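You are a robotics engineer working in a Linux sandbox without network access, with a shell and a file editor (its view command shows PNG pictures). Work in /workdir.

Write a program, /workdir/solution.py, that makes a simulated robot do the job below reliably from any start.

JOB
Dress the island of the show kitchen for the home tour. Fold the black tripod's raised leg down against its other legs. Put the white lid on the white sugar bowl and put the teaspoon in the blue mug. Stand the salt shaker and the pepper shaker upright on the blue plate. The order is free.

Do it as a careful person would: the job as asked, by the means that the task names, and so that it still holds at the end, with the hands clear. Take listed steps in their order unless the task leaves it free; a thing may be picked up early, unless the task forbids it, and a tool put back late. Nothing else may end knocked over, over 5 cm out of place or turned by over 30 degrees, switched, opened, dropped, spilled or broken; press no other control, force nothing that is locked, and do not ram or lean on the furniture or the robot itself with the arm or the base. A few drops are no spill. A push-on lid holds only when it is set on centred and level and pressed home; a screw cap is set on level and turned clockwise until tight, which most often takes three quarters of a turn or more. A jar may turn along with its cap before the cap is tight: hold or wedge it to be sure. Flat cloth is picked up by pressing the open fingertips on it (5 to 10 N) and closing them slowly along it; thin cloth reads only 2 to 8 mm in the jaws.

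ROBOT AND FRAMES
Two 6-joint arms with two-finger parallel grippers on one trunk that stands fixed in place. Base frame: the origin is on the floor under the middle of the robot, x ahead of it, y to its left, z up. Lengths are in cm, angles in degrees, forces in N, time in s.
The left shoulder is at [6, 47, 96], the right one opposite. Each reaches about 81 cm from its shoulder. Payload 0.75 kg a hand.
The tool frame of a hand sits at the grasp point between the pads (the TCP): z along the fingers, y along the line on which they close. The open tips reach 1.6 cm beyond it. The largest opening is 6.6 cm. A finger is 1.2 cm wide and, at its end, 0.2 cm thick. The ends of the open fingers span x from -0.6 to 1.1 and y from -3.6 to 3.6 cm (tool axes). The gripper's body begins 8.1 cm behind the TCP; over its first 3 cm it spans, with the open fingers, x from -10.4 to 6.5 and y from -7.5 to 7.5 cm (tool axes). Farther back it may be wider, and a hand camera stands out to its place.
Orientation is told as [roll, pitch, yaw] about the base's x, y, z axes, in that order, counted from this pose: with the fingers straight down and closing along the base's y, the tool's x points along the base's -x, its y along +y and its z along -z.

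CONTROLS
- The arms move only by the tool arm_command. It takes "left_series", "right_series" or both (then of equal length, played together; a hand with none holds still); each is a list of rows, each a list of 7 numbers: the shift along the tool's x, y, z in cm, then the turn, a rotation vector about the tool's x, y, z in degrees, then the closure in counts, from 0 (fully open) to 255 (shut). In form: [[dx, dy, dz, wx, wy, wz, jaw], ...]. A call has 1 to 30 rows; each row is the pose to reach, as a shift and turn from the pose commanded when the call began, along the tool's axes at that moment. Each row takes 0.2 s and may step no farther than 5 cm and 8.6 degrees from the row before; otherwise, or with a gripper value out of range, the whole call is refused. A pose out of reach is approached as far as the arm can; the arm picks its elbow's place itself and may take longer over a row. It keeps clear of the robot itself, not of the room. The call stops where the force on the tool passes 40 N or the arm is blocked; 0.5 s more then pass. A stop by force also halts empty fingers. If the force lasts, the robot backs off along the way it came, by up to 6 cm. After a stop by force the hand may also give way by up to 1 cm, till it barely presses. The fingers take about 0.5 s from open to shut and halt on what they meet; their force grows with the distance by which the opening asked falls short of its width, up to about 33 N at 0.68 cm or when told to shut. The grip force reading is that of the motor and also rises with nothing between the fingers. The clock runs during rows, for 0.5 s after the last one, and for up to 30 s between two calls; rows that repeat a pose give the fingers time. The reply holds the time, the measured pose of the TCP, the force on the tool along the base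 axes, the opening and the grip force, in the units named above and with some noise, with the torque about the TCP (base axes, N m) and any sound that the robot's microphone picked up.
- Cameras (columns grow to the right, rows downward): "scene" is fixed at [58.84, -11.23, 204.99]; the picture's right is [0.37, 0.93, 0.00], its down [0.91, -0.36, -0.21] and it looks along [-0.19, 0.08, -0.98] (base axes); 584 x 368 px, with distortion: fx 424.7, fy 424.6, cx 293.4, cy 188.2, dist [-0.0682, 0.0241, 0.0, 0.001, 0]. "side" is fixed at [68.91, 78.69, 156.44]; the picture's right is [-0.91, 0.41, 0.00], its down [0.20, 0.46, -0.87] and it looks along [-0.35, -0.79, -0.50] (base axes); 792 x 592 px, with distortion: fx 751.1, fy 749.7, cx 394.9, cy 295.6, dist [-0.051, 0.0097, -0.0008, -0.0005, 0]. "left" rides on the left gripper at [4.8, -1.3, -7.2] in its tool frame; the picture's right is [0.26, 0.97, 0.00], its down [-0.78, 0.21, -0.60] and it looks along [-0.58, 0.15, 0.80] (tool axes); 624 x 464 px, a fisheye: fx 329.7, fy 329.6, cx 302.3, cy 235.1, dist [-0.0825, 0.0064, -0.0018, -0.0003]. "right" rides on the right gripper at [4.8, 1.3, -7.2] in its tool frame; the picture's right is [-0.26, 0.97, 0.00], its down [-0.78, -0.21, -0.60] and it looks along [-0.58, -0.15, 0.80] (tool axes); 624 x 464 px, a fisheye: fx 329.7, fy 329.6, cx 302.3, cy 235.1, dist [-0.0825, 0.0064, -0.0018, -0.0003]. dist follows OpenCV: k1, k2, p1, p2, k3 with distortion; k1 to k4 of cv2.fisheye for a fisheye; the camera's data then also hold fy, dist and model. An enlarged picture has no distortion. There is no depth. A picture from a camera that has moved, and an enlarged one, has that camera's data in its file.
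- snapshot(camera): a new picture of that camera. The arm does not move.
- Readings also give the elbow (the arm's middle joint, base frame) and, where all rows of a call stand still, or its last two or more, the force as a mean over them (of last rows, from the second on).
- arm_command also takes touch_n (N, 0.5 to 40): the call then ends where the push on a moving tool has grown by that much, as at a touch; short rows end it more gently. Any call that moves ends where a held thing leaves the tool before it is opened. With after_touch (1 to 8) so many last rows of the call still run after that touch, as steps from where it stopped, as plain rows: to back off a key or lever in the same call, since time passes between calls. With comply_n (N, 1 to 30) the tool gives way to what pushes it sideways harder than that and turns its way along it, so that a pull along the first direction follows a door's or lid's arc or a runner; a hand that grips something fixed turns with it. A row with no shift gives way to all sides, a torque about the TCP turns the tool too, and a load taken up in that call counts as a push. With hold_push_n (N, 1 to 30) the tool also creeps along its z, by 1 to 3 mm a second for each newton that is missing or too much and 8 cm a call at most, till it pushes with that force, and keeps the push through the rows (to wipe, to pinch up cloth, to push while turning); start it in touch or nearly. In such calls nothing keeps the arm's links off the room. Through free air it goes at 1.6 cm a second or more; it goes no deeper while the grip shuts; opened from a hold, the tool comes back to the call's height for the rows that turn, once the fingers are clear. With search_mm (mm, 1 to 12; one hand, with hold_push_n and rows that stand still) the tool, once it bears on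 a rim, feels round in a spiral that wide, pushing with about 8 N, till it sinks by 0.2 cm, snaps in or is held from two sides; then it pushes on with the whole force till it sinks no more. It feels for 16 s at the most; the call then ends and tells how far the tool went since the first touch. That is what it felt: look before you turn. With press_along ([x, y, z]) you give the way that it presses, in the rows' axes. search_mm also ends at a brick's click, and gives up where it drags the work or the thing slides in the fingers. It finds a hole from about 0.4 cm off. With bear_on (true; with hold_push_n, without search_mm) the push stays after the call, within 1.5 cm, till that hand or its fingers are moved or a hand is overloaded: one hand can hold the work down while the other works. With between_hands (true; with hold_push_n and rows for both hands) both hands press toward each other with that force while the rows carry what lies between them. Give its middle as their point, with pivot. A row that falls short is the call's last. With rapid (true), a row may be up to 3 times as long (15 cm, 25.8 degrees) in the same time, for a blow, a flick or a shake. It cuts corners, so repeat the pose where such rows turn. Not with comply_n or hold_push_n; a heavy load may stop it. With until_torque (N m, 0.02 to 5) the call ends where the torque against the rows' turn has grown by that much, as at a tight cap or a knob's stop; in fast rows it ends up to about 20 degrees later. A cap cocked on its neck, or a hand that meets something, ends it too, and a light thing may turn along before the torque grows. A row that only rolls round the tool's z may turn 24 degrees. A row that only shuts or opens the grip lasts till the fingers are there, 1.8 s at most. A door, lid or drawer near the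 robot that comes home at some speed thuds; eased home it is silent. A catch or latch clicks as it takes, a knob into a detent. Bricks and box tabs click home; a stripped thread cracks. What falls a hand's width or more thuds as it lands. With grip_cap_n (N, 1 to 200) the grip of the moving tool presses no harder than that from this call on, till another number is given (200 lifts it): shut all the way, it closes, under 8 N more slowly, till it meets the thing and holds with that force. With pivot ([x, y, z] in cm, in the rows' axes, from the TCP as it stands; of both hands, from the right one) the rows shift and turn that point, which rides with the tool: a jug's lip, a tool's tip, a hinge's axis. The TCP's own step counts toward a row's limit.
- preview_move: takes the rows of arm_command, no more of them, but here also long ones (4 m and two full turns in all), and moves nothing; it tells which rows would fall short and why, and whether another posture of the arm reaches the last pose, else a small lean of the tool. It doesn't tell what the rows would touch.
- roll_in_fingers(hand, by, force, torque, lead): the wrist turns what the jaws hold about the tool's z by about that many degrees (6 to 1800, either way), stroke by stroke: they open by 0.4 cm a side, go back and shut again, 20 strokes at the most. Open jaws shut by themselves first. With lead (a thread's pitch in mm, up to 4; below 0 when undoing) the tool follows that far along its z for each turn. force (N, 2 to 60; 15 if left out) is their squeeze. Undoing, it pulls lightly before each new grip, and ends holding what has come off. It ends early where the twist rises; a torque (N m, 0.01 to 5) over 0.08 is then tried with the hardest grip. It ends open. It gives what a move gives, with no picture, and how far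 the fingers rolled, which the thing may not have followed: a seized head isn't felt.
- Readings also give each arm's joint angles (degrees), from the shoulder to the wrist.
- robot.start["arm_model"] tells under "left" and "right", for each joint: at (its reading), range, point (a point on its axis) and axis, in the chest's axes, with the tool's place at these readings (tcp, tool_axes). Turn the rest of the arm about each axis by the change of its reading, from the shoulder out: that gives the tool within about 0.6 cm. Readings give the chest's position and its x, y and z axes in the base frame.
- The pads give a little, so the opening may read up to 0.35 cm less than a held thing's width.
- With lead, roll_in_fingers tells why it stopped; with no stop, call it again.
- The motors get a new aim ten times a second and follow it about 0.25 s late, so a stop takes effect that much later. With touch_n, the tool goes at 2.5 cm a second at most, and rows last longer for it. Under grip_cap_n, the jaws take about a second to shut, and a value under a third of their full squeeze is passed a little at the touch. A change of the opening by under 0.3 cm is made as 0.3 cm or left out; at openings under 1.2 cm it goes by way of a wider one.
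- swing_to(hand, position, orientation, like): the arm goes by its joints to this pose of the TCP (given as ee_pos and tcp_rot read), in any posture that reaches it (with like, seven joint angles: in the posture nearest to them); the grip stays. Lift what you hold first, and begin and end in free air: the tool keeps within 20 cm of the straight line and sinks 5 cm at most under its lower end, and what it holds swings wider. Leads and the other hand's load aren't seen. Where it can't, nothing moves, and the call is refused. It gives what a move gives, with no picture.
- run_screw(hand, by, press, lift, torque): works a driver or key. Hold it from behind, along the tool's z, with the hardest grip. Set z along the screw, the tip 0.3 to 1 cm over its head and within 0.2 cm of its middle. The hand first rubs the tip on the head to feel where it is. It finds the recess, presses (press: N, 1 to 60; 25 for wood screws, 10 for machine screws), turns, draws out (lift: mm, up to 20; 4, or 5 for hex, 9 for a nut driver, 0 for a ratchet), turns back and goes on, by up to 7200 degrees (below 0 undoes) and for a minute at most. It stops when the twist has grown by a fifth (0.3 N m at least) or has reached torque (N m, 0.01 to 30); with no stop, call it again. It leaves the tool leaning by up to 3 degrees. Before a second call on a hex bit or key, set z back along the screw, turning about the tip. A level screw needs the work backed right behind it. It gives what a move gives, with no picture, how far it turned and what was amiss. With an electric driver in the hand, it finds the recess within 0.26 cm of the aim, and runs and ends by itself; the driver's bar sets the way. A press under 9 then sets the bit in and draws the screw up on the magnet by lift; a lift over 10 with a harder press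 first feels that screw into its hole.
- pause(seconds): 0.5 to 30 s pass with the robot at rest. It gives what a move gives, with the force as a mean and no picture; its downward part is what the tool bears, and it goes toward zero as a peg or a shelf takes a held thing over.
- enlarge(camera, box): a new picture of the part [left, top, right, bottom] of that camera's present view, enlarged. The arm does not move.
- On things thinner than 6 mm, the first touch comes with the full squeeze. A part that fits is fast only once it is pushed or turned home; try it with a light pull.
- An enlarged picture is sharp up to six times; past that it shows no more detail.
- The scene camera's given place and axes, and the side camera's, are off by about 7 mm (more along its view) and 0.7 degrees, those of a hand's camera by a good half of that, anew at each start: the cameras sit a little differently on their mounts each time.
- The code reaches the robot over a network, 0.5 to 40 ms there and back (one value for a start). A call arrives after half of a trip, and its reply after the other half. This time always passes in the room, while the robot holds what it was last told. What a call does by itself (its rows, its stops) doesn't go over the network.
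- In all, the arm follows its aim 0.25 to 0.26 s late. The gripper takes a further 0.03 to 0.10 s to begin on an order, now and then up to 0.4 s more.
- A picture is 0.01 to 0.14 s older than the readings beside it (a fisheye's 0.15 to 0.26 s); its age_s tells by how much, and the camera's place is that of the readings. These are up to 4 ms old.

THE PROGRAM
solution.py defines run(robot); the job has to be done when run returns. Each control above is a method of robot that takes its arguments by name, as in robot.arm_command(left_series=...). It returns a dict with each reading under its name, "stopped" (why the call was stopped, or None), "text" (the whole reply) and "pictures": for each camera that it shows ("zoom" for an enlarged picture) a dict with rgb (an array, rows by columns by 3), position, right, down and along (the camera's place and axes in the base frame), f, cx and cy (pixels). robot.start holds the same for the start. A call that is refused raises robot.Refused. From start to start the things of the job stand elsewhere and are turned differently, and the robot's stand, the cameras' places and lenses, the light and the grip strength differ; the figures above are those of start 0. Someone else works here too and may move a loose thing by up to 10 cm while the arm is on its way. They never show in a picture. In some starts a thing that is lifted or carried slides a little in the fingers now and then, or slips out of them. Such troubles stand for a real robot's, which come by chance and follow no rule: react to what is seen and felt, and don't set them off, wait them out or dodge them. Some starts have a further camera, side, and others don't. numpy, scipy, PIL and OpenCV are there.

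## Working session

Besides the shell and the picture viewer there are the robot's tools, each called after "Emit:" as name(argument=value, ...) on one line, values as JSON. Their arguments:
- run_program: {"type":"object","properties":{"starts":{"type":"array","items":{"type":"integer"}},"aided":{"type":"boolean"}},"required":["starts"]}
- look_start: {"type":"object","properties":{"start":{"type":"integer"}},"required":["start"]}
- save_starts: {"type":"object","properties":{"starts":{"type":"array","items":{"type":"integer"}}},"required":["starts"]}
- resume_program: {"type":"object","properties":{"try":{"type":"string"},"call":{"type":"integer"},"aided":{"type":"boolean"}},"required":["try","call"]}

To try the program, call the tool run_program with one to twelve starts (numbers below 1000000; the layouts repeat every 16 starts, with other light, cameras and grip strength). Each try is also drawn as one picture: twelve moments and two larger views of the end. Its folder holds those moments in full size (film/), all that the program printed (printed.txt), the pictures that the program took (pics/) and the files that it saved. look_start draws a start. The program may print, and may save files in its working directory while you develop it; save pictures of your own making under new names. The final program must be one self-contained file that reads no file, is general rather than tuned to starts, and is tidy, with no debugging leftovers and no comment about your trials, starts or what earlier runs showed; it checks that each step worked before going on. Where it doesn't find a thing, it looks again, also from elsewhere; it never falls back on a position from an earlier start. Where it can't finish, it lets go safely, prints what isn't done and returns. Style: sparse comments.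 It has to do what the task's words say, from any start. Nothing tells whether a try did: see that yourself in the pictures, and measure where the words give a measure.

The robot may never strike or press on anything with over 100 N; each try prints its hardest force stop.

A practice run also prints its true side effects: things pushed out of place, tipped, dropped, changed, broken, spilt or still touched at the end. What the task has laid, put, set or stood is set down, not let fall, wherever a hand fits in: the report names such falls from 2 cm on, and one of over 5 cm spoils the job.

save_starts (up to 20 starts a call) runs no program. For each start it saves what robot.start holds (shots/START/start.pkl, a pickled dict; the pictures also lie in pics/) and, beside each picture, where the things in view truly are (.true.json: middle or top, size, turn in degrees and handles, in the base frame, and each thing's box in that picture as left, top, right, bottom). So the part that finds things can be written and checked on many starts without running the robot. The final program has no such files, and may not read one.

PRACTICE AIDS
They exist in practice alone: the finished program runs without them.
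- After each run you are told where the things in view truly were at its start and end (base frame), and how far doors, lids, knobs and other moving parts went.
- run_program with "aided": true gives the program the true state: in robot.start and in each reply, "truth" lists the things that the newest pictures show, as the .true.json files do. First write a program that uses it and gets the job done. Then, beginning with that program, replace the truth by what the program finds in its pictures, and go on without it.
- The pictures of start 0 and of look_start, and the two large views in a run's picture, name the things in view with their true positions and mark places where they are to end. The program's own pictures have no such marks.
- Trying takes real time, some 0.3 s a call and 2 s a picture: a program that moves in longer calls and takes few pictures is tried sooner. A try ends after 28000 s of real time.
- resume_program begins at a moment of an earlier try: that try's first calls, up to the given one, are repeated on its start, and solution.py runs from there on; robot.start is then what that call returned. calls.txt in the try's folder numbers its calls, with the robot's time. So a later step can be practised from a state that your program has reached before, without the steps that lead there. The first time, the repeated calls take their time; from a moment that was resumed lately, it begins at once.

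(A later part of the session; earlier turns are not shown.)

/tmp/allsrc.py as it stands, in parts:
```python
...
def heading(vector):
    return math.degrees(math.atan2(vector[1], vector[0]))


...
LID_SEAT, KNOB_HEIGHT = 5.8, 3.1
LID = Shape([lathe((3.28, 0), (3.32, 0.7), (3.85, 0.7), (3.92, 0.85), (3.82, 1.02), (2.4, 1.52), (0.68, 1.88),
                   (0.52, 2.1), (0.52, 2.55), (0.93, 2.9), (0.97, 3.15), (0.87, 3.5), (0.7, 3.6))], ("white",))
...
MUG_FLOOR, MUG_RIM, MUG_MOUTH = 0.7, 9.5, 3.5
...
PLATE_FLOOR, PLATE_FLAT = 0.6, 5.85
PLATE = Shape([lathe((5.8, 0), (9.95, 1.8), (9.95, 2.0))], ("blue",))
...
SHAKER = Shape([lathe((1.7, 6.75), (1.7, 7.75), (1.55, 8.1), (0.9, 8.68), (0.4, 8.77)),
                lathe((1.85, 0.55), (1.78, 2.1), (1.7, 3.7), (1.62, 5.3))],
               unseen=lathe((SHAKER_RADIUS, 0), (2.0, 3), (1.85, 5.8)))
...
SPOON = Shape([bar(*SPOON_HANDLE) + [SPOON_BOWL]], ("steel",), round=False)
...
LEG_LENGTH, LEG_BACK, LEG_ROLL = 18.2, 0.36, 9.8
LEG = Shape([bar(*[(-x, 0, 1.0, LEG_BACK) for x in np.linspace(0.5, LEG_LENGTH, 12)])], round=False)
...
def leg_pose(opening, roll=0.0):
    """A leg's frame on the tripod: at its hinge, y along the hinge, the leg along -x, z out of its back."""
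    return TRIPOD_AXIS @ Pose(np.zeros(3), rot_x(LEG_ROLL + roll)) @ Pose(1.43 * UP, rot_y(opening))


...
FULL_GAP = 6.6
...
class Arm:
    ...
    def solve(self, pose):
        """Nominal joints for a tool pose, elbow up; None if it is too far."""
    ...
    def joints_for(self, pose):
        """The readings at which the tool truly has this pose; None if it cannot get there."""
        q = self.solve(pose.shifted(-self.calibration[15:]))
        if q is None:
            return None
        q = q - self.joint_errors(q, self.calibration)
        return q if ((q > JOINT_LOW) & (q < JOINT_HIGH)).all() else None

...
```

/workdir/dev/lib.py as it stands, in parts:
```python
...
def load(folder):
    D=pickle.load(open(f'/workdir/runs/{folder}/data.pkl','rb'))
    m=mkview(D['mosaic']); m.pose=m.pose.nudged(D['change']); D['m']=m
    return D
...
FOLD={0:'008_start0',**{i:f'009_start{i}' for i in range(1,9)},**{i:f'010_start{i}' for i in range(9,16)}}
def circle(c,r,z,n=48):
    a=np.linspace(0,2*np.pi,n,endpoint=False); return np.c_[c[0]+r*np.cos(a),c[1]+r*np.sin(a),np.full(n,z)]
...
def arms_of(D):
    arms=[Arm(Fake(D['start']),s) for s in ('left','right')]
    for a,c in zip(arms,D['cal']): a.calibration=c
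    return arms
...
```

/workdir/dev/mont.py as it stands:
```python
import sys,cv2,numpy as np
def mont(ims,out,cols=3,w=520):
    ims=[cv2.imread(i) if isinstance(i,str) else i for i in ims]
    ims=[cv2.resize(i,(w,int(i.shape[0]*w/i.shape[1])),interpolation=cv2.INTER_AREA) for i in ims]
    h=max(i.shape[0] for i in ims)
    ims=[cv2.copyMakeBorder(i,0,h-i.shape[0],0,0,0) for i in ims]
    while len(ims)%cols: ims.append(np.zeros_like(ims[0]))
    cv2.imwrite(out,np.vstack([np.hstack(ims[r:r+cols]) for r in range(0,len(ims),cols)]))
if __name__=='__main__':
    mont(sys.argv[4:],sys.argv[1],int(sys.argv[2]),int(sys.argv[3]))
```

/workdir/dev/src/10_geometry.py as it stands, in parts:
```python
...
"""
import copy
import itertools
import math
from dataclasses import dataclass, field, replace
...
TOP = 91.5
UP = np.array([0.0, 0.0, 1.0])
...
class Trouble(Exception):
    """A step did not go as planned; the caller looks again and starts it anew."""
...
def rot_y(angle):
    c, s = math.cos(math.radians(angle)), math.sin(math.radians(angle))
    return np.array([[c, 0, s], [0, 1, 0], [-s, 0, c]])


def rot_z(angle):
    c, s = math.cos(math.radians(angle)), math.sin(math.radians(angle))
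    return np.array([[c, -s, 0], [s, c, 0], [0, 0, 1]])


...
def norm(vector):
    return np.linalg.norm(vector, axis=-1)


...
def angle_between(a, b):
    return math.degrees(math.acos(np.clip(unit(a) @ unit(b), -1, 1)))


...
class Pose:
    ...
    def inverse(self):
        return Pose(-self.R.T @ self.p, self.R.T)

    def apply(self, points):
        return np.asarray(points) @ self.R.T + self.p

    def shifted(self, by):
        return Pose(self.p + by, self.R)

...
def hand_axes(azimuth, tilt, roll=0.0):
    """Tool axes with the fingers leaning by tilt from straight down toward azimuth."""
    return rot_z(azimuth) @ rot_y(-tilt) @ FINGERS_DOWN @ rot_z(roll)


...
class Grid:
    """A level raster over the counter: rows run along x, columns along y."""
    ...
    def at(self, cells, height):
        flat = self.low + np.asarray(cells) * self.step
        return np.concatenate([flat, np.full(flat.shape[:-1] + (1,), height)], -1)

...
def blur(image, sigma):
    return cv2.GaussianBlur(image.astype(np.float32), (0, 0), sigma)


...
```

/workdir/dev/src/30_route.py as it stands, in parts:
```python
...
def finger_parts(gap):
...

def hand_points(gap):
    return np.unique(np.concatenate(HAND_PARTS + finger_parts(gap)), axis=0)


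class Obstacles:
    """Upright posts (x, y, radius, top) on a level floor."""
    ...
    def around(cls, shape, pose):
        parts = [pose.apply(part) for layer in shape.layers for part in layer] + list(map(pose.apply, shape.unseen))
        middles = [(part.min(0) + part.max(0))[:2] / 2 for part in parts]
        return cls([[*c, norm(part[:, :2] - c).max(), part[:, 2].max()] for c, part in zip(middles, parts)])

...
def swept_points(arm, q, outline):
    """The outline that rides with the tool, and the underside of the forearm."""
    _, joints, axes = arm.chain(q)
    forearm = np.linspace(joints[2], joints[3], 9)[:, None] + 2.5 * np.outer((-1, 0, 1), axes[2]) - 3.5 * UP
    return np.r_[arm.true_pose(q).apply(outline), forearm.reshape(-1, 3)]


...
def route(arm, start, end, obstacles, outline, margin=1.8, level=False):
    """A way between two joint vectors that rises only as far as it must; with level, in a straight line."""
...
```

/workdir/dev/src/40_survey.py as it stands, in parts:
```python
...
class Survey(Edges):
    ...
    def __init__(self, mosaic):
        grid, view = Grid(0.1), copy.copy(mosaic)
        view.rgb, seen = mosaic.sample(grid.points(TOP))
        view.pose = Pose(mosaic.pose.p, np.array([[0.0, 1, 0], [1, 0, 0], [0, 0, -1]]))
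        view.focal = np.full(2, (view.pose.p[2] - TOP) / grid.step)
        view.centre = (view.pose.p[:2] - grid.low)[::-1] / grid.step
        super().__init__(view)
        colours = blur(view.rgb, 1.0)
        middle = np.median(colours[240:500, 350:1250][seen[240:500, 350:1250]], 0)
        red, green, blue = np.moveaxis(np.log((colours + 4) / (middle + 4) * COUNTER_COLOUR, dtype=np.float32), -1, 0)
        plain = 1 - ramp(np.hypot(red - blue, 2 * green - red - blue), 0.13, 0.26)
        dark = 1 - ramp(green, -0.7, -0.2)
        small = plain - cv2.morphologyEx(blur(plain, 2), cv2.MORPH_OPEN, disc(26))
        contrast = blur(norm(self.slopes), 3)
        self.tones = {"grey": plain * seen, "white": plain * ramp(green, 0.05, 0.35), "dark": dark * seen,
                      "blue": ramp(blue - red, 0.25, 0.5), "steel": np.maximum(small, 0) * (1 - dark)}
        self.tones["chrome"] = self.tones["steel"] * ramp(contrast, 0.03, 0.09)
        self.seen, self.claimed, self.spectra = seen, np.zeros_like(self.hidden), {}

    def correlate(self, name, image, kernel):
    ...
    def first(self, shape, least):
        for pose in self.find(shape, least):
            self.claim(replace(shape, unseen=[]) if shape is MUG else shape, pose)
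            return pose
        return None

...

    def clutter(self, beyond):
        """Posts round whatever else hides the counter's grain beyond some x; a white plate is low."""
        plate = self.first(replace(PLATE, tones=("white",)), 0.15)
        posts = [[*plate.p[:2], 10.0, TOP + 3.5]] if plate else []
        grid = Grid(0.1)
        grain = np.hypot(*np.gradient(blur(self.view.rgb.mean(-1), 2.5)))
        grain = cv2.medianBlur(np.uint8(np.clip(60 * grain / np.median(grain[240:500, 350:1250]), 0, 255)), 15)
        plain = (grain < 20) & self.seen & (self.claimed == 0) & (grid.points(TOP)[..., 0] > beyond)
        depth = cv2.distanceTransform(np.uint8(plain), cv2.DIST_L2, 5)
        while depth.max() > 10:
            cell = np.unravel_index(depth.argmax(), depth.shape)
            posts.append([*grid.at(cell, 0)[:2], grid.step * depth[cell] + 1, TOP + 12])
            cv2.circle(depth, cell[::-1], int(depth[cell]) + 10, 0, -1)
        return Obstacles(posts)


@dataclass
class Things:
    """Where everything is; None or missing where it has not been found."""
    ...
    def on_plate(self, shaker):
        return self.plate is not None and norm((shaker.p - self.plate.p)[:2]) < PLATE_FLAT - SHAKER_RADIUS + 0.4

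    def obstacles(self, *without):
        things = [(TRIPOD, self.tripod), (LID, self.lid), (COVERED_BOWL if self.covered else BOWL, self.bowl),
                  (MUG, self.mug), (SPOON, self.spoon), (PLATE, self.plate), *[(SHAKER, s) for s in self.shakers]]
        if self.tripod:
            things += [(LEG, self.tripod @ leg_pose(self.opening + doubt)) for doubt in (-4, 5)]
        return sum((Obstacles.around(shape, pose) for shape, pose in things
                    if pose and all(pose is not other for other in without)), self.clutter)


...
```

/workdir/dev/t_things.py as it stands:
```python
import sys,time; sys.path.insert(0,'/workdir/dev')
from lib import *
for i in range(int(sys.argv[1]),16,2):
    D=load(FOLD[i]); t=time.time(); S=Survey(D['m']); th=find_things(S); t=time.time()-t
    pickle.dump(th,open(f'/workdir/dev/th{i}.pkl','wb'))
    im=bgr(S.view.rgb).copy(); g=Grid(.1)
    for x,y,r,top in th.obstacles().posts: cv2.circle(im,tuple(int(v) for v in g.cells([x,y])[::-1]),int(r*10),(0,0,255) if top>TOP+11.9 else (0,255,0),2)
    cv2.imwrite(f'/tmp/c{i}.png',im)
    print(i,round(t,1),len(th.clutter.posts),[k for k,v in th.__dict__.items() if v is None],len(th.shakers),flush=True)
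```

View /workdir/dev/m.png

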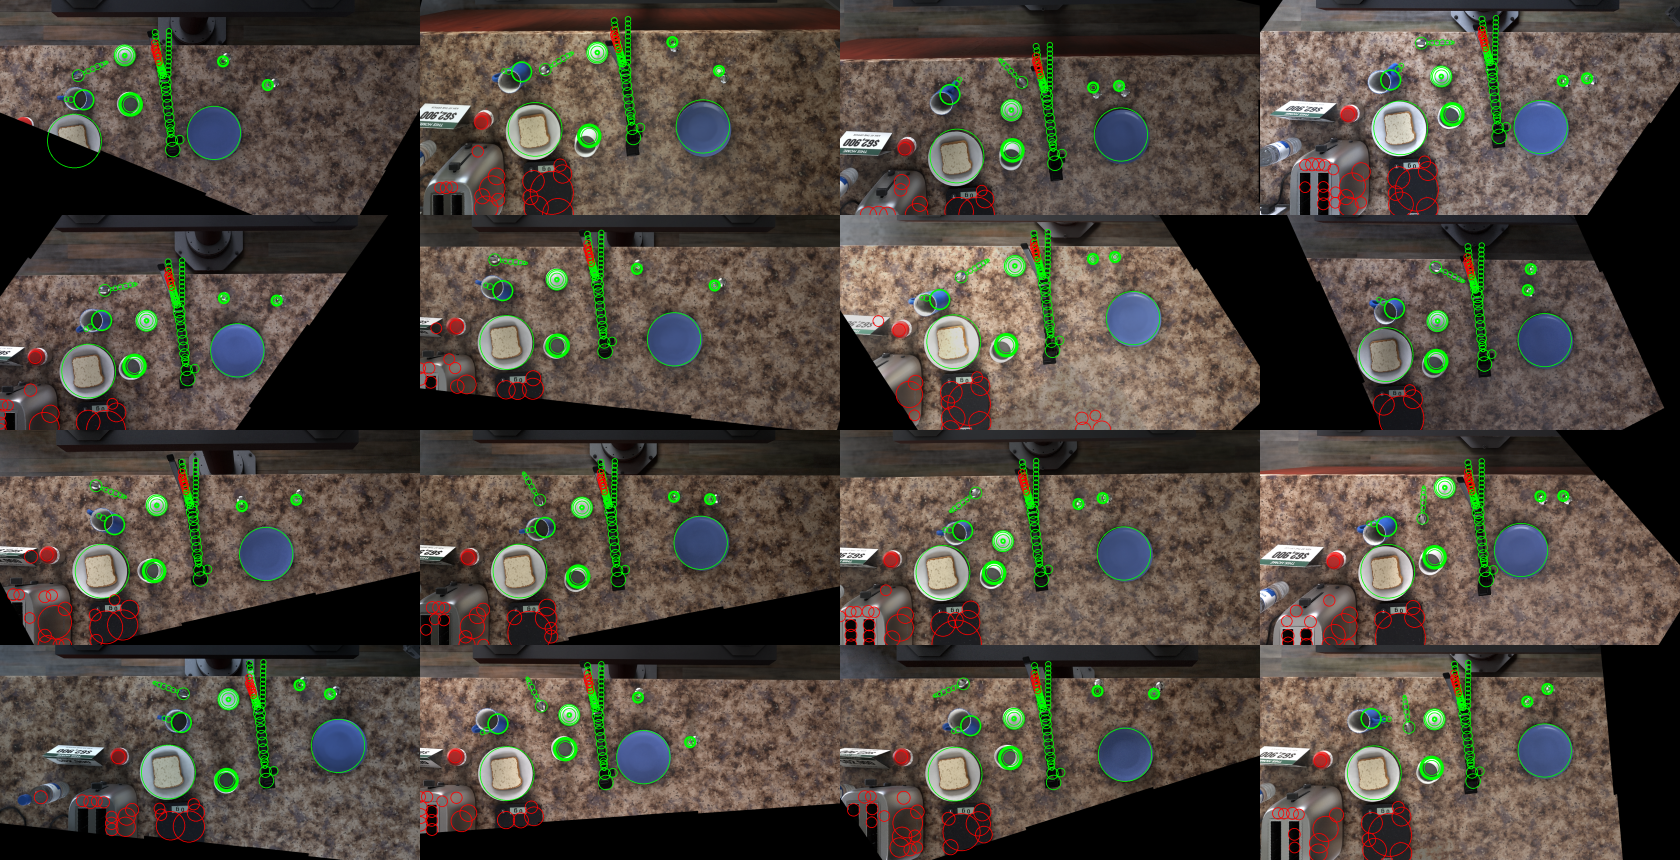

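```bash
cd /workdir && python - <<'E'
p='dev/src/40_survey.py'; s=open(p).read()
a=s.index("    def clutter(self, beyond):"); b=s.index("@dataclass\nclass Things")
s=s[:a]+'''    def clutter(self, beyond):
        """Posts round whatever else stands on the counter beyond some x; only a white plate is low."""
        plate = self.first(replace(PLATE, tones=("white",)), 0.15)
        posts = [[*plate.p[:2], 10.0, TOP + 3.5]] if plate else []
        grid = Grid(0.1)
        other = (blur(self.foreign, 4) > 0.5) & (self.claimed == 0) & (grid.points(TOP)[..., 0] > beyond)
        depth = cv2.distanceTransform(np.uint8(other), cv2.DIST_L2, 5)
        while depth.max() > 13:
            cell = np.unravel_index(depth.argmax(), depth.shape)
            posts.append([*grid.at(cell, 0)[:2], grid.step * depth[cell] + 1, TOP + 12])
            cv2.circle(depth, cell[::-1], int(depth[cell]) + 10, 0, -1)
        return Obstacles(posts)


'''+s[b:]
s=s.replace("        self.seen, self.claimed, self.spectra = seen, np.zeros_like(self.hidden), {}\n",
"        self.foreign = seen & ((plain * green > 0.4) | (green < -1.1) | (red - green > 0.7))\n        self.claimed, self.spectra = np.zeros_like(self.hidden), {}\n")
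open(p,'w').write(s)
E
cat > dev/src/50_plan.py <<'E'


# ---------------------------------------------------------------- planning

STAND_OFF = 5.0
PAD_X = 0.3
YAWS = range(0, 360, 15)


def grip_at(point, axes, depth):
    """The tool's pose, in a thing's frame, that has this point on the pads at tool z = depth."""
    return Pose(point - axes @ [PAD_X, 0, depth], axes)


def spoon_grip(lean, roll):
    """The handle's edges pinched with the fingertips, which lean toward the spoon's bowl."""
    height = 0.08 + 0.55 * math.sin(math.radians(abs(lean)))
    return grip_at(np.array([-2.8, 0, height]), hand_axes(0, lean, roll), 1.6)


@dataclass
class Cargo:
    """A kind of thing to carry: its width between the pads, the openings to take and to leave it,
    how far above its place it arrives, and its grips with their costs."""
    name: str
    shape: Shape
    width: float
    wide: float
    loose: float
    hover: float
    grips: list


LID_CARGO = Cargo("lid", LID, width=1.9, wide=4.6, loose=3.6, hover=2.0, grips=[
    (grip_at(KNOB_HEIGHT * UP, hand_axes(0, tilt), 0.75), ((tilt - 45) / 18) ** 2) for tilt in (15, 30, 45, 54, 62)])
SPOON_CARGO = Cargo("teaspoon", SPOON, width=0.85, wide=3.2, loose=2.4, hover=10.2, grips=[
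    (spoon_grip(lean, roll), ((lean - 30) / 25) ** 2) for lean in (0, 12, 24, 35, 46) for roll in (0, 180)])
SHAKER_CARGO = Cargo("shaker", SHAKER, width=3.8, wide=FULL_GAP, loose=5.6, hover=2.6, grips=[
    (grip_at(4.8 * UP, hand_axes(0, tilt), 0.3), ((tilt - 54) / 18) ** 2) for tilt in (32, 44, 54, 61, 67)])


def lid_places(bowl):
    return [(Pose(bowl.p + LID_SEAT * UP, rot_z(yaw)), 0) for yaw in YAWS]


def spoon_places(mug):
    """Bowl end on the mug's floor, handle next to the rim."""
    places = []
    for lean in (-22, -12, 12, 22):
        points = SPOON.points @ rot_y(90 - lean).T
        height = MUG_FLOOR + 0.1 - points[:, 2].min()
        at_rim = points[np.abs(points[:, 2] + height - MUG_RIM).argmin(), 0]
        rest = Pose(np.array([-np.sign(lean) * (MUG_MOUTH - 0.9) - at_rim, 0, height]), rot_y(90 - lean))
        places += [(Pose(mug.p, rot_z(yaw)) @ rest, 0.5 * (abs(lean) < 20)) for yaw in YAWS]
    return places


def plate_spots(plate):
    return [plate.p + rot_z(yaw) @ [2.9, 0, PLATE_FLOOR] for yaw in range(0, 360, 30)]


def upright_places(spot, cost=0.0):
    return [(Pose(spot, rot_z(yaw)), cost) for yaw in YAWS]


def backed(tool, by=STAND_OFF):
    return tool.shifted(-by * tool.R[:, 2])


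def strain(q):
    """Grows as the arm stretches, the wrist straightens, or a joint nears its limit."""
    excess = [(57 - q[2]) / 9, (28 - q[4]) / 6, (q[4] - 112) / 6, (abs(q[3]) - 115) / 20, (abs(q[5]) - 145) / 15]
    return np.square(np.maximum(excess, 0)).sum() + 0.3 * (q[3] / 90) ** 2 if q[2] > 34 else np.inf


def crowding(clearance, wanted=2.0, least=0.35):
    return 4 * (max(wanted - clearance, 0) / (wanted - least)) ** 2 if clearance > least else np.inf


@dataclass
class Stance:
    """A way to have the hand at a thing: the joints there, backed off, and above."""
    cost: float
    thing: Pose
    joints: list


def stances(arm, grip, poses, gap, hover, obstacles, keep=6):
    """The best stances with this grip on a thing at any of these (pose, cost) pairs."""
    hand, found = hand_points(gap), []
    for pose, cost in poses:
        tool = pose @ grip
        q = arm.joints_for(tool)
        if q is not None and strain(q) < np.inf:
            joints = [q, arm.joints_for(backed(tool)), arm.joints_for(tool.shifted(hover * UP))]
            if all(other is not None and np.abs(other - q).max() < 50 for other in joints):
                found.append(Stance(cost + max(map(strain, joints)), pose, joints))
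    best = []
    for stance in sorted(found, key=lambda stance: stance.cost):
        if len(best) >= keep and stance.cost > best[keep - 1].cost:
            break
        lowest = (stance.thing @ grip).apply(hand[hand[:, 2] < -3])[:, 2].min() - TOP
        clearance = min(obstacles.clearance(swept_points(arm, q, hand), floor=False) for q in stance.joints)
        stance.cost += crowding(clearance) + crowding(lowest, wanted=1.5, least=0.5)
        best = sorted(best + [stance], key=lambda stance: stance.cost)
    return [stance for stance in best[:keep] if stance.cost < np.inf]


def laden(cargo, grip):
    """The outline of the hand with a thing in it."""
    return np.r_[hand_points(cargo.width), grip.inverse().apply(cargo.shape.points[::5])]


def wrist_turn(start, end):
    return (np.abs(start - end)[3:].max() / 120) ** 2


def carry_route(arm, cargo, grip, start, end, obstacles):
    return route(arm, start, end, obstacles, laden(cargo, grip), level=cargo.shape.round)


@dataclass
class Transfer:
    cost: float
    arm: Arm
    source: Pose
    grip: Pose
    pick: Stance
    place: Stance
    approach: list = None


def plan_transfer(arms, cargo, sources, places, things):
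    """The cheapest way to take one of the sources to one of the places."""
    options = []
    for source in sources:
        others = things.obstacles(source)
        turns = [(source @ Pose(np.zeros(3), rot_z(yaw)), 0) for yaw in (YAWS if cargo.shape.round else [0])]
        for arm, (grip, cost) in itertools.product(arms, cargo.grips):
            picks = stances(arm, grip, turns, cargo.wide, LIFT, others)
            ends = stances(arm, grip, places, cargo.loose, cargo.hover, others, keep=12) if picks else []
            options += [Transfer(cost + pick.cost + place.cost + wrist_turn(pick.joints[2], place.joints[2]),
                                 arm, source, grip, pick, place) for pick in picks for place in ends]
    for option in sorted(options, key=lambda option: option.cost)[:150]:
        arm, pick = option.arm, option.pick
        if carry_route(arm, cargo, option.grip, pick.joints[2], option.place.joints[2], things.obstacles(option.source)):
            option.approach = route(arm, arm.read, pick.joints[1], things.obstacles(), hand_points(cargo.wide), 4.0)
            if option.approach:
                return option
    raise Trouble(f"no safe way found to carry the {cargo.name}")


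def plan_delivery(arm, cargo, grip, places, obstacles):
    """A stance at one of the places for what the hand holds, and the way there."""
    ends = stances(arm, grip, places, cargo.loose, cargo.hover, obstacles, keep=25)
    for place in sorted(ends, key=lambda place: place.cost + wrist_turn(arm.read, place.joints[2])):
        path = carry_route(arm, cargo, grip, arm.read, place.joints[2], obstacles)
        if path:
            return place, path
    raise Trouble(f"no safe way found to set the {cargo.name} down")


def shaker_places(arms, plate, standing, obstacles):
    """Places on the plate clear of the shakers on it; the first leaves room for the second opposite."""
    spots = plate_spots(plate)
    if standing:
        return [place for spot in spots if min(norm((spot - other.p)[:2]) for other in standing) > 5.1
                for place in upright_places(spot)]
    places = []
    for spot, opposite in zip(spots, np.roll(spots, len(spots) // 2, 0)):
        taken = obstacles + Obstacles.around(SHAKER, Pose(spot))
        later = [cost + stance.cost for arm, (grip, cost) in itertools.product(arms, SHAKER_CARGO.grips[1:])
                 for stance in stances(arm, grip, upright_places(opposite), SHAKER_CARGO.loose, 0, taken, keep=1)]
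        places += upright_places(spot, min(later, default=50))
    return places


PRESS_LEVER = 8.0
WIDEST_OPENING = 56


def pressing(tripod, opening, axes, beyond=0.0):
    """The tool's pose with the shut fingertips on the upper leg's back, or this far beyond it."""
    leg = tripod @ leg_pose(opening)
    tips = np.concatenate([part[:4] for part in finger_parts(0) if part[0, 2] > 1.5]) @ axes.T
    lead = tips.mean(0) + leg.R[:, 2] * ((tips - tips.mean(0)) @ leg.R[:, 2]).min()
    return Pose(leg.apply([-PRESS_LEVER, 0, LEG_BACK - beyond]) - lead, axes)


def plan_fold(arms, things):
    """An arm, tool axes with which it can press the leg all the way down, and the way there."""
    tripod, hand, options = things.tripod, hand_points(0), []
    others = things.obstacles(tripod)
    openings = (min(things.opening + 8, WIDEST_OPENING), things.opening / 2, 0)
    for arm, yaw, tilt, roll in itertools.product(arms, YAWS, (0, 15, 30, 42), (0, 180)):
        axes = hand_axes(yaw, tilt, roll)
        joints = [arm.joints_for(pressing(tripod, opening, axes)) for opening in openings]
        if any(q is None for q in joints) or np.ptp(joints, axis=0).max() > 60:
            continue
        slant = max(angle_between(-axes[:, 2], (tripod @ leg_pose(opening)).R[:, 2]) for opening in openings)
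        cost = max(map(strain, joints)) + (slant / 45) ** 2
        for q, opening in zip(joints, openings):
            leg = Obstacles.around(LEG, tripod @ leg_pose(opening))
            cost += crowding(others.clearance(swept_points(arm, q, hand)))
            cost += crowding(leg.clearance(swept_points(arm, q, hand[hand[:, 2] < -3])), least=0)
        options.append((cost, arm, axes))
    for cost, arm, axes in sorted(options, key=lambda option: option[0])[:20]:
        entry = arm.joints_for(backed(pressing(tripod, openings[0], axes), 3))
        path = cost < np.inf and entry is not None and route(arm, arm.read, entry, things.obstacles(), hand, 4.0)
        if path:
            return arm, axes, path
    raise Trouble("no safe way found to the tripod's leg")
E
sed -i 's/^STAND_OFF = 5.0/STAND_OFF, LIFT = 5.0, 1.8/' dev/src/50_plan.py
python - <<'E'
p='/workdir/dev/src/40_survey.py'; s=open(p).read()
s=s.replace('''        if self.tripod:
            things += [(LEG''','''        if self.tripod and all(self.tripod is not other for other in without):
            things += [(LEG''')
open(p,'w').write(s)
p='/workdir/dev/src/30_route.py'; s=open(p).read()
s=s.replace("def hand_points(gap):","@functools.lru_cache\ndef hand_points(gap):")
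open(p,'w').write(s)
p='/workdir/dev/src/10_geometry.py'; s=open(p).read()
s=s.replace("import copy\n","import copy\nimport functools\n")
open(p,'w').write(s)
E
cat > dev/t_plan.py <<'E'
import sys,time; sys.path.insert(0,'/workdir/dev')
from lib import *
def parked(a): return a.joints_for(Pose(np.array([23,a.outward*64,118.]),hand_axes(a.outward*45,0)))
def tilt(R): return round(angle_between(R[:,2],-UP))
for i in range(int(sys.argv[1]),16,2):
    D=load(FOLD[i]); th=pickle.load(open(f'/workdir/dev/th{i}.pkl','rb')); arms=arms_of(D)
    for a in arms: a.read=parked(a)
    t=time.time()
    try:
        arm,axes,path=plan_fold(arms,th); print(i,'fold',arm.side,tilt(axes),path[-1].round(),len(path),round(time.time()-t,1))
    except Trouble as e: print(i,e)
    th.opening=0
    def go(cargo,src,places):
        t=time.time()
        try: T=plan_transfer(arms,cargo,src,places,th)
        except Trouble as e: print(i,'  FAIL',e,round(time.time()-t,1)); return
        print(i,' ',cargo.name,T.arm.side,'cost %.1f (%.1f %.1f)'%(T.cost,T.pick.cost,T.place.cost),tilt((T.pick.thing@T.grip).R),tilt((T.place.thing@T.grip).R),T.pick.joints[0][2:].round(),T.place.joints[0][2:].round(),round(time.time()-t,1),flush=True)
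        return T
    if go(LID_CARGO,[th.lid],lid_places(th.bowl)): th.lid=None; th.covered=True
    if go(SPOON_CARGO,[th.spoon],spoon_places(th.mug)): th.spoon=None
    for k in range(2):
        on=[s for s in th.shakers if th.on_plate(s)]; off=[s for s in th.shakers if not th.on_plate(s)]
        T=go(SHAKER_CARGO,off,shaker_places(arms,th.plate,on,th.obstacles(*off)))
        if not T: break
        th.shakers=[s for s in th.shakers if s is not T.source]+[T.place.thing]
E
python dev/t_things.py 0 > /tmp/o0 & sleep 1; python dev/t_things.py 1 > /tmp/o1; wait;  python dev/mont.py dev/m.png 4 420 /tmp/c{0..15}.png
python dev/t_plan.py 0 > /tmp/o0 2>&1 & sleep 1; python dev/t_plan.py 1 > /tmp/o1 2>&1; wait; cat /tmp/o0 /tmp/o1
```

```text
0 fold right 30 [  29.   35.   43.   27.  117. -112.] 54 1.2
0   lid right cost 0.7 (0.1 0.6) 45 45 [ 124.   50.   64. -112.] [ 70.  44.  80. -91.] 0.6
0   teaspoon right cost 4.4 (0.1 4.1) 35 43 [115. -40.  69. -65.] [103.  18.  35. -28.] 1.7
0   shaker left cost 6.6 (0.1 5.9) 61 61 [ 64. -59.  95. 109.] [ 48. -32.  26.  35.] 1.1
0   shaker left cost 8.8 (0.2 7.9) 67 67 [  88.   66.   86. -120.] [ 42.  58.  35. -68.] 0.4
2 fold left 42 [ -39.   32.   53.  -35.   68. -120.] 70 0.8
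2   lid right cost 6.7 (0.6 4.5) 62 62 [ 93. -87.  26.  99.] [ 43.   8.  29. -10.] 0.4
2   teaspoon right cost 4.2 (0.0 3.7) 35 67 [112.   4.  27.  -6.] [ 86. -61.  95. -70.] 1.0
2   shaker left cost 0.4 (0.1 0.2) 54 54 [  85.   58.   70. -102.] [ 65.  52.  45. -69.] 1.9
2   shaker left cost 0.3 (0.1 0.1) 54 54 [ 86. -53.  84. 118.] [ 72. -58.  54.  88.] 0.7
4 fold right 42 [ 23.  36.  47.  41. 101.  92.] 60 0.9
4   lid right cost 1.3 (0.2 0.4) 54 54 [101. -71.  33.  94.] [59. -6. 31.  9.] 0.4
4   teaspoon right cost 4.4 (0.1 3.7) 46 32 [ 87. -38.  95. 132.] [ 83.  23.  62. 133.] 1.5
4   shaker left cost 1.5 (0.1 1.0) 61 61 [  75.   62.   69. -100.] [ 57.  44.  27. -53.] 1.2
4   shaker left cost 0.4 (0.1 0.1) 54 54 [ 87. -57.  83. 117.] [ 58. -52.  44.  68.] 0.5
6 fold right 42 [ 40.  26.  64.  41.  83. -88.] 66 1.0
6   lid right cost 1.2 (0.1 0.7) 45 45 [118.  53.  28. -81.] [56.  0. 41. -7.] 0.5
6   teaspoon right cost 4.3 (0.0 4.1) 35 43 [103. -33.  79. -60.] [114.   6.  30. -16.] 1.9
6   shaker left cost 0.3 (0.1 0.2) 54 54 [108. -44.  93. 134.] [ 65. -51.  93. 110.] 2.6
6   shaker left cost 0.2 (0.1 0.1) 54 54 [ 89. -43.  99. 130.] [ 84. -54.  82. 112.] 1.0
8 fold right 42 [ 31.  30.  56.  43.  93. -87.] 62 0.8
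8   lid right cost 1.3 (0.2 0.5) 54 54 [120. -81.  28. 102.] [ 61. -18.  32.  24.] 0.5
8   FAIL no safe way found to carry the teaspoon 0.0
8   shaker left cost 0.4 (0.1 0.2) 54 54 [ 74. -54.  84. 109.] [ 62. -56.  60.  84.] 1.7
8   shaker left cost 0.3 (0.1 0.1) 54 54 [103. -51.  85. 124.] [ 71. -58.  62.  91.] 0.8
10 fold right 42 [ 31.  30.  56.  43.  92. -87.] 62 0.8
10   lid right cost 1.1 (0.1 0.5) 54 54 [ 87. -61.  39.  83.] [ 59. -17.  32.  22.] 0.4
10   FAIL no safe way found to carry the teaspoon 0.0
10   shaker left cost 0.4 (0.1 0.2) 54 54 [ 90. -50.  86. 121.] [ 67. -55.  64.  92.] 2.0
10   shaker left cost 0.2 (0.1 0.1) 54 54 [ 74. -52.  83. 110.] [ 67. -55.  69.  96.] 1.1
12 fold left 30 [-31.  27.  55. -26. 116. -52.] 52 1.3
12   lid left cost 2.3 (0.2 0.9) 62 62 [  80.   57.   88. -116.] [ 54.  42.  30. -50.] 0.8
12   teaspoon right cost 4.5 (0.0 3.8) 35 67 [126.  31.  28. -48.] [ 82. -71.  77. -74.] 1.5
12   shaker left cost 0.3 (0.1 0.2) 54 54 [ 125.   44.   87. -132.] [  79.   50.   88. -111.] 2.4
12   shaker left cost 0.2 (0.1 0.1) 54 54 [ 121.   42.   90. -134.] [  78.   48.   93. -115.] 1.0
14 fold right 30 [ 44.  29.  54.  27.  91. 109.] 66 1.0
14   lid right cost 0.7 (0.1 0.6) 45 45 [105. -52.  36.  78.] [ 64. -38.  55.  60.] 0.6
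14   teaspoon right cost 4.3 (0.0 4.1) 35 43 [121.  30.  78.  55.] [110. -21.  34.  30.] 1.9
14   shaker left cost 0.3 (0.1 0.2) 54 54 [ 99. -47.  92. 127.] [ 70. -55.  79. 102.] 2.3
14   shaker left cost 0.2 (0.1 0.1) 54 54 [118. -43.  93. 137.] [ 76. -54.  83. 108.] 1.0
1 fold right 42 [ 39.  27.  61.  42.  88. -84.] 66 1.0
1   lid right cost 1.6 (0.3 0.5) 54 54 [ 121.   82.   31. -105.] [59.  2. 33. -4.] 0.7
1   teaspoon right cost 4.4 (0.0 4.1) 35 43 [ 95. -32.  84. -59.] [122.   4.  33.  -6.] 1.9
1   shaker left cost 0.4 (0.1 0.2) 54 54 [101. -50.  88. 124.] [ 62. -56.  67.  88.] 2.0
1   shaker left cost 0.3 (0.1 0.1) 54 54 [102. -49.  88. 125.] [ 69. -56.  70.  94.] 0.8
3 fold left 30 [-37.  27.  56. -32. 100. -89.] 60 1.2
3   lid right cost 1.0 (0.2 0.5) 54 54 [104. -69.  34.  94.] [ 60. -37.  40.  51.] 0.5
3   teaspoon right cost 9.2 (4.3 4.6) 24 54 [ 58. -10. 103. 148.] [88. 56. 86. 71.] 1.3
3   shaker left cost 0.4 (0.1 0.2) 54 54 [ 103.   53.   79. -120.] [ 66.  54.  57. -85.] 1.9
3   shaker left cost 0.3 (0.1 0.1) 54 54 [  96.   46.   92. -127.] [ 61.  53.  77. -96.] 0.8
5 fold right 30 [ 34.  29.  53.  32. 109.  70.] 58 1.1
5   lid right cost 0.8 (0.1 0.6) 45 45 [112. -48.  65. 107.] [ 60. -33.  57.  56.] 0.5
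5   teaspoon right cost 4.3 (0.0 4.1) 35 43 [116. -23.  84. -43.] [122.  -1.  31.   5.] 1.5
5   shaker left cost 0.4 (0.1 0.2) 54 54 [  79.   56.   77. -104.] [ 61.  53.  52. -74.] 1.6
5   shaker left cost 0.3 (0.1 0.1) 54 54 [ 105.   52.   83. -121.] [ 59.  55.  70. -88.] 0.7
7 fold left 30 [ -40.   29.   53.  -27.   84. -117.] 66 0.8
7   lid right cost 5.5 (0.2 4.1) 62 62 [ 69. -65.  59. 100.] [ 44. -30.  30.  40.] 0.3
7   FAIL no safe way found to carry the teaspoon 0.2
7   shaker left cost 0.4 (0.1 0.2) 54 54 [ 72. -46. 103. 122.] [ 60. -56.  72.  90.] 2.0
7   shaker left cost 0.3 (0.1 0.1) 54 54 [ 107.   51.   84. -124.] [ 67.  56.  74. -96.] 0.7
9 fold right 42 [ 31.  29.  58.  44.  91. -88.] 62 0.8
9   lid right cost 2.5 (0.6 0.7) 62 62 [ 122.  108.   29. -127.] [ 55.  49.  32. -57.] 0.4
9   teaspoon right cost 4.8 (0.5 3.8) 35 67 [145.  22.  24. -32.] [ 89. -65.  83. -71.] 1.3
9   shaker left cost 0.3 (0.1 0.2) 54 54 [104. -47.  84. 124.] [ 66. -51.  77.  99.] 2.2
9   shaker left cost 0.2 (0.1 0.1) 54 54 [ 77. -44.  97. 122.] [ 73. -51.  80. 105.] 1.0
11 fold left 30 [ -41.   29.   53.  -26.   85. -115.] 66 0.8
11   lid right cost 1.2 (0.2 0.5) 54 54 [108. -72.  43. 101.] [ 62. -34.  35.  41.] 0.6
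11   teaspoon right cost 4.5 (0.1 4.1) 35 43 [ 104.  -41.   49. -100.] [ 96.  30.  42. -49.] 1.8
11   shaker left cost 0.4 (0.1 0.2) 54 54 [116. -54.  78. 123.] [ 60. -54.  64.  85.] 1.8
11   shaker left cost 0.3 (0.1 0.1) 54 54 [  98.   50.   89. -124.] [ 71.  58.  66. -93.] 0.8
13 fold right 30 [ 37.  30.  53.  26. 110.  71.] 58 1.3
13   lid right cost 0.7 (0.1 0.6) 45 45 [121.  52.  30. -78.] [ 88.  38.  48. -66.] 0.6
13   teaspoon right cost 4.4 (0.2 3.8) 35 67 [150.  -1.  25.  -4.] [103. -65.  95. -60.] 1.0
13   shaker left cost 0.5 (0.2 0.2) 54 54 [ 103.   64.   48. -100.] [ 60.  39.  39. -55.] 1.9
13   shaker left cost 0.3 (0.1 0.1) 54 54 [  80.   53.   80. -108.] [ 68.  52.  52. -80.] 0.7
15 fold right 42 [ 39.  26.  63.  42.  85. -85.] 66 1.1
15   lid right cost 0.8 (0.1 0.6) 45 45 [103. -50.  35.  72.] [ 59. -21.  46.  29.] 0.6
15   teaspoon right cost 4.6 (0.1 3.8) 35 67 [122. -38.  36.  66.] [105.  63.  93.  57.] 1.8
15   shaker left cost 0.3 (0.1 0.2) 54 54 [  93.   43.   96. -131.] [  69.   51.   85. -108.] 2.6
15   shaker left cost 0.2 (0.1 0.1) 54 54 [ 115.   42.   91. -136.] [  72.   50.   89. -113.] 0.9
```

View /workdir/dev/m.png

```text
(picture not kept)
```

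```bash
cd /workdir && cat > /tmp/a.py <<'E'
import sys,time; sys.path.insert(0,'/workdir/dev')
from lib import *
for i in (7,8,10,3):
    D=load(FOLD[i]); th=pickle.load(open(f'/workdir/dev/th{i}.pkl','rb')); arms=arms_of(D); a=arms[1]
    if i==7: print(D['start']['arm_model']['right']['range'])
    print(i,th.spoon.p,heading(th.spoon.R[:,0]),'mug',th.mug.p)
    for lean in (-24,-12,0,12,24,35):
        for roll in (0,180):
            t=th.spoon@spoon_grip(lean,roll)
            qs=[a.solve(p) for p in (t,backed(t))]
            if qs[0] is not None and qs[0][4]<130: print('  ',lean,roll,qs[0].round(),None if qs[1] is None else qs[1].round())
E
python /tmp/a.py
```

```text
[[-175.0, 175.0], [-104.0, 70.0], [0.0, 0.0], [2.0, 178.0], [-175.0, 175.0], [-105.0, 126.0], [-175.0, 175.0]]
7 [37.61 -6.45 91.5 ] -116.856102336443 mug [ 50.79 -26.1   91.5 ]
   -24 0 [ 51.  23.  87.   7.  47. 164.] [ 50.  16.  87.   7.  53. 164.]
   -24 180 [ 51.  23.  85.   7.  48. -16.] [ 50.  17.  86.   7.  54. -16.]
   -12 0 [ 52.  30.  72.   3.  66. 168.] [ 51.  26.  69.   3.  73. 168.]
   -12 180 [ 52.  31.  70.   3.  67. -12.] [ 52.  27.  67.   2.  74. -12.]
   0 0 [ 53.  40.  53.   0.  86. 169.] [ 53.  41.  43.   0.  96. 169.]
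   0 180 [ 53.  42.  50.   0.  88. -10.] [ 53.  43.  39.   0.  98. -10.]
8 [ 38.49 -35.9   91.5 ] -111.23141529791215 mug [ 51.16 -33.49  91.5 ]
   -24 0 [ 10.  -3. 122.  27.  51. 106.] [  7.  -8. 119.  25.  60. 107.]
   -24 180 [ 11.  -2. 121.  26.  51. -73.] [  7.  -8. 118.  24.  60. -72.]
   -12 0 [ 16.   0. 116.  11.  57. 122.] [ 15.  -4. 111.  11.  66. 122.]
   -12 180 [ 17.   1. 115.  11.  57. -57.] [ 16.  -4. 110.  10.  67. -57.]
   0 0 [ 22.   5. 109.   0.  66. 133.] [ 22.   2. 103.   0.  75. 133.]
   0 180 [ 23.   6. 108.   0.  66. -46.] [ 23.   3. 102.   0.  76. -46.]
   12 0 [ 27.  11. 102.  -8.  77. 140.] [ 28.   9.  94.  -8.  86. 140.]
   12 180 [ 27.  12. 101.  -8.  77. -39.] [ 28.  10.  93.  -8.  86. -39.]
   24 0 [ 31.  17.  94. -15.  87. 145.] [ 32.  18.  85. -14.  97. 144.]
   24 180 [ 31.  18.  94. -14.  88. -35.] [ 33.  19.  84. -14.  97. -35.]
   35 0 [ 33.  24.  88. -20.  97. 147.] [ 35.  26.  77. -19. 107. 146.]
   35 180 [ 34.  25.  87. -19.  97. -32.] [ 36.  27.  76. -19. 107. -34.]
10 [ 42.24 -29.51  91.5 ] 126.46771818984917 mug [ 53.36 -30.48  91.5 ]
   -24 0 [ 35.  13. 102. -26.  67. -81.] [ 38.   9.  97. -25.  75. -82.]
   -24 180 [ 34.  12. 102. -26.  67.  98.] [ 37.   9.  97. -25.  75.  97.]
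   -12 0 [ 29.  12. 100. -13.  67. -93.] [ 30.   9.  94. -12.  75. -93.]
   -12 180 [ 28.  12. 100. -13.  67.  86.] [ 29.   9.  94. -12.  76.  86.]
   0 0 [  22.   13.   97.    0.   69. -104.] [  22.   11.   91.    0.   78. -104.]
   0 180 [22. 14. 97.  0. 69. 75.] [22. 11. 91.  0. 78. 75.]
   12 0 [  16.   16.   94.   12.   74. -114.] [  15.   14.   87.   11.   83. -113.]
   12 180 [16. 16. 94. 12. 74. 66.] [14. 15. 87. 11. 83. 66.]
   24 0 [  11.   20.   91.   22.   81. -121.] [   9.   19.   83.   21.   90. -120.]
   24 180 [10. 20. 91. 22. 81. 58.] [ 8. 19. 83. 21. 90. 59.]
   35 0 [   7.   24.   88.   30.   87. -126.] [   4.   24.   79.   29.   96. -125.]
   35 180 [ 6. 25. 88. 30. 87. 53.] [ 3. 25. 79. 29. 96. 55.]
3 [ 31.91 -11.25  91.5 ] -88.96701417993515 mug [ 45.74 -27.49  91.5 ]
   -24 0 [ 49.  12. 103.  21.  49. 126.] [ 46.   6. 101.  20.  56. 127.]
   -24 180 [ 49.  13. 102.  21.  49. -53.] [ 47.   7. 100.  20.  57. -53.]
   -12 0 [ 52.  17.  93.   9.  61. 138.] [ 52.  13.  89.   8.  69. 138.]
   -12 180 [ 53.  18.  92.   8.  61. -42.] [ 52.  14.  88.   8.  69. -41.]
   0 0 [ 56.  23.  82.   0.  74. 145.] [ 56.  21.  76.   0.  83. 145.]
   0 180 [ 56.  24.  81.   0.  75. -35.] [ 56.  22.  74.   0.  84. -35.]
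   12 0 [ 59.  31.  70.  -6.  89. 149.] [ 60.  32.  60.  -6.  99. 148.]
   12 180 [ 59.  32.  69.  -6.  90. -31.] [ 60.  33.  58.  -6. 100. -32.]
   24 0 [ 61.  40.  57. -12. 104. 150.] [ 62.  46.  38. -13. 117. 148.]
   24 180 [ 62.  41.  55. -12. 105. -30.] [ 63.  48.  35. -13. 119. -32.]
   35 0 [ 63.  50.  42. -18. 119. 148.] None
   35 180 [ 63.  52.  39. -18. 120. -32.] None
```

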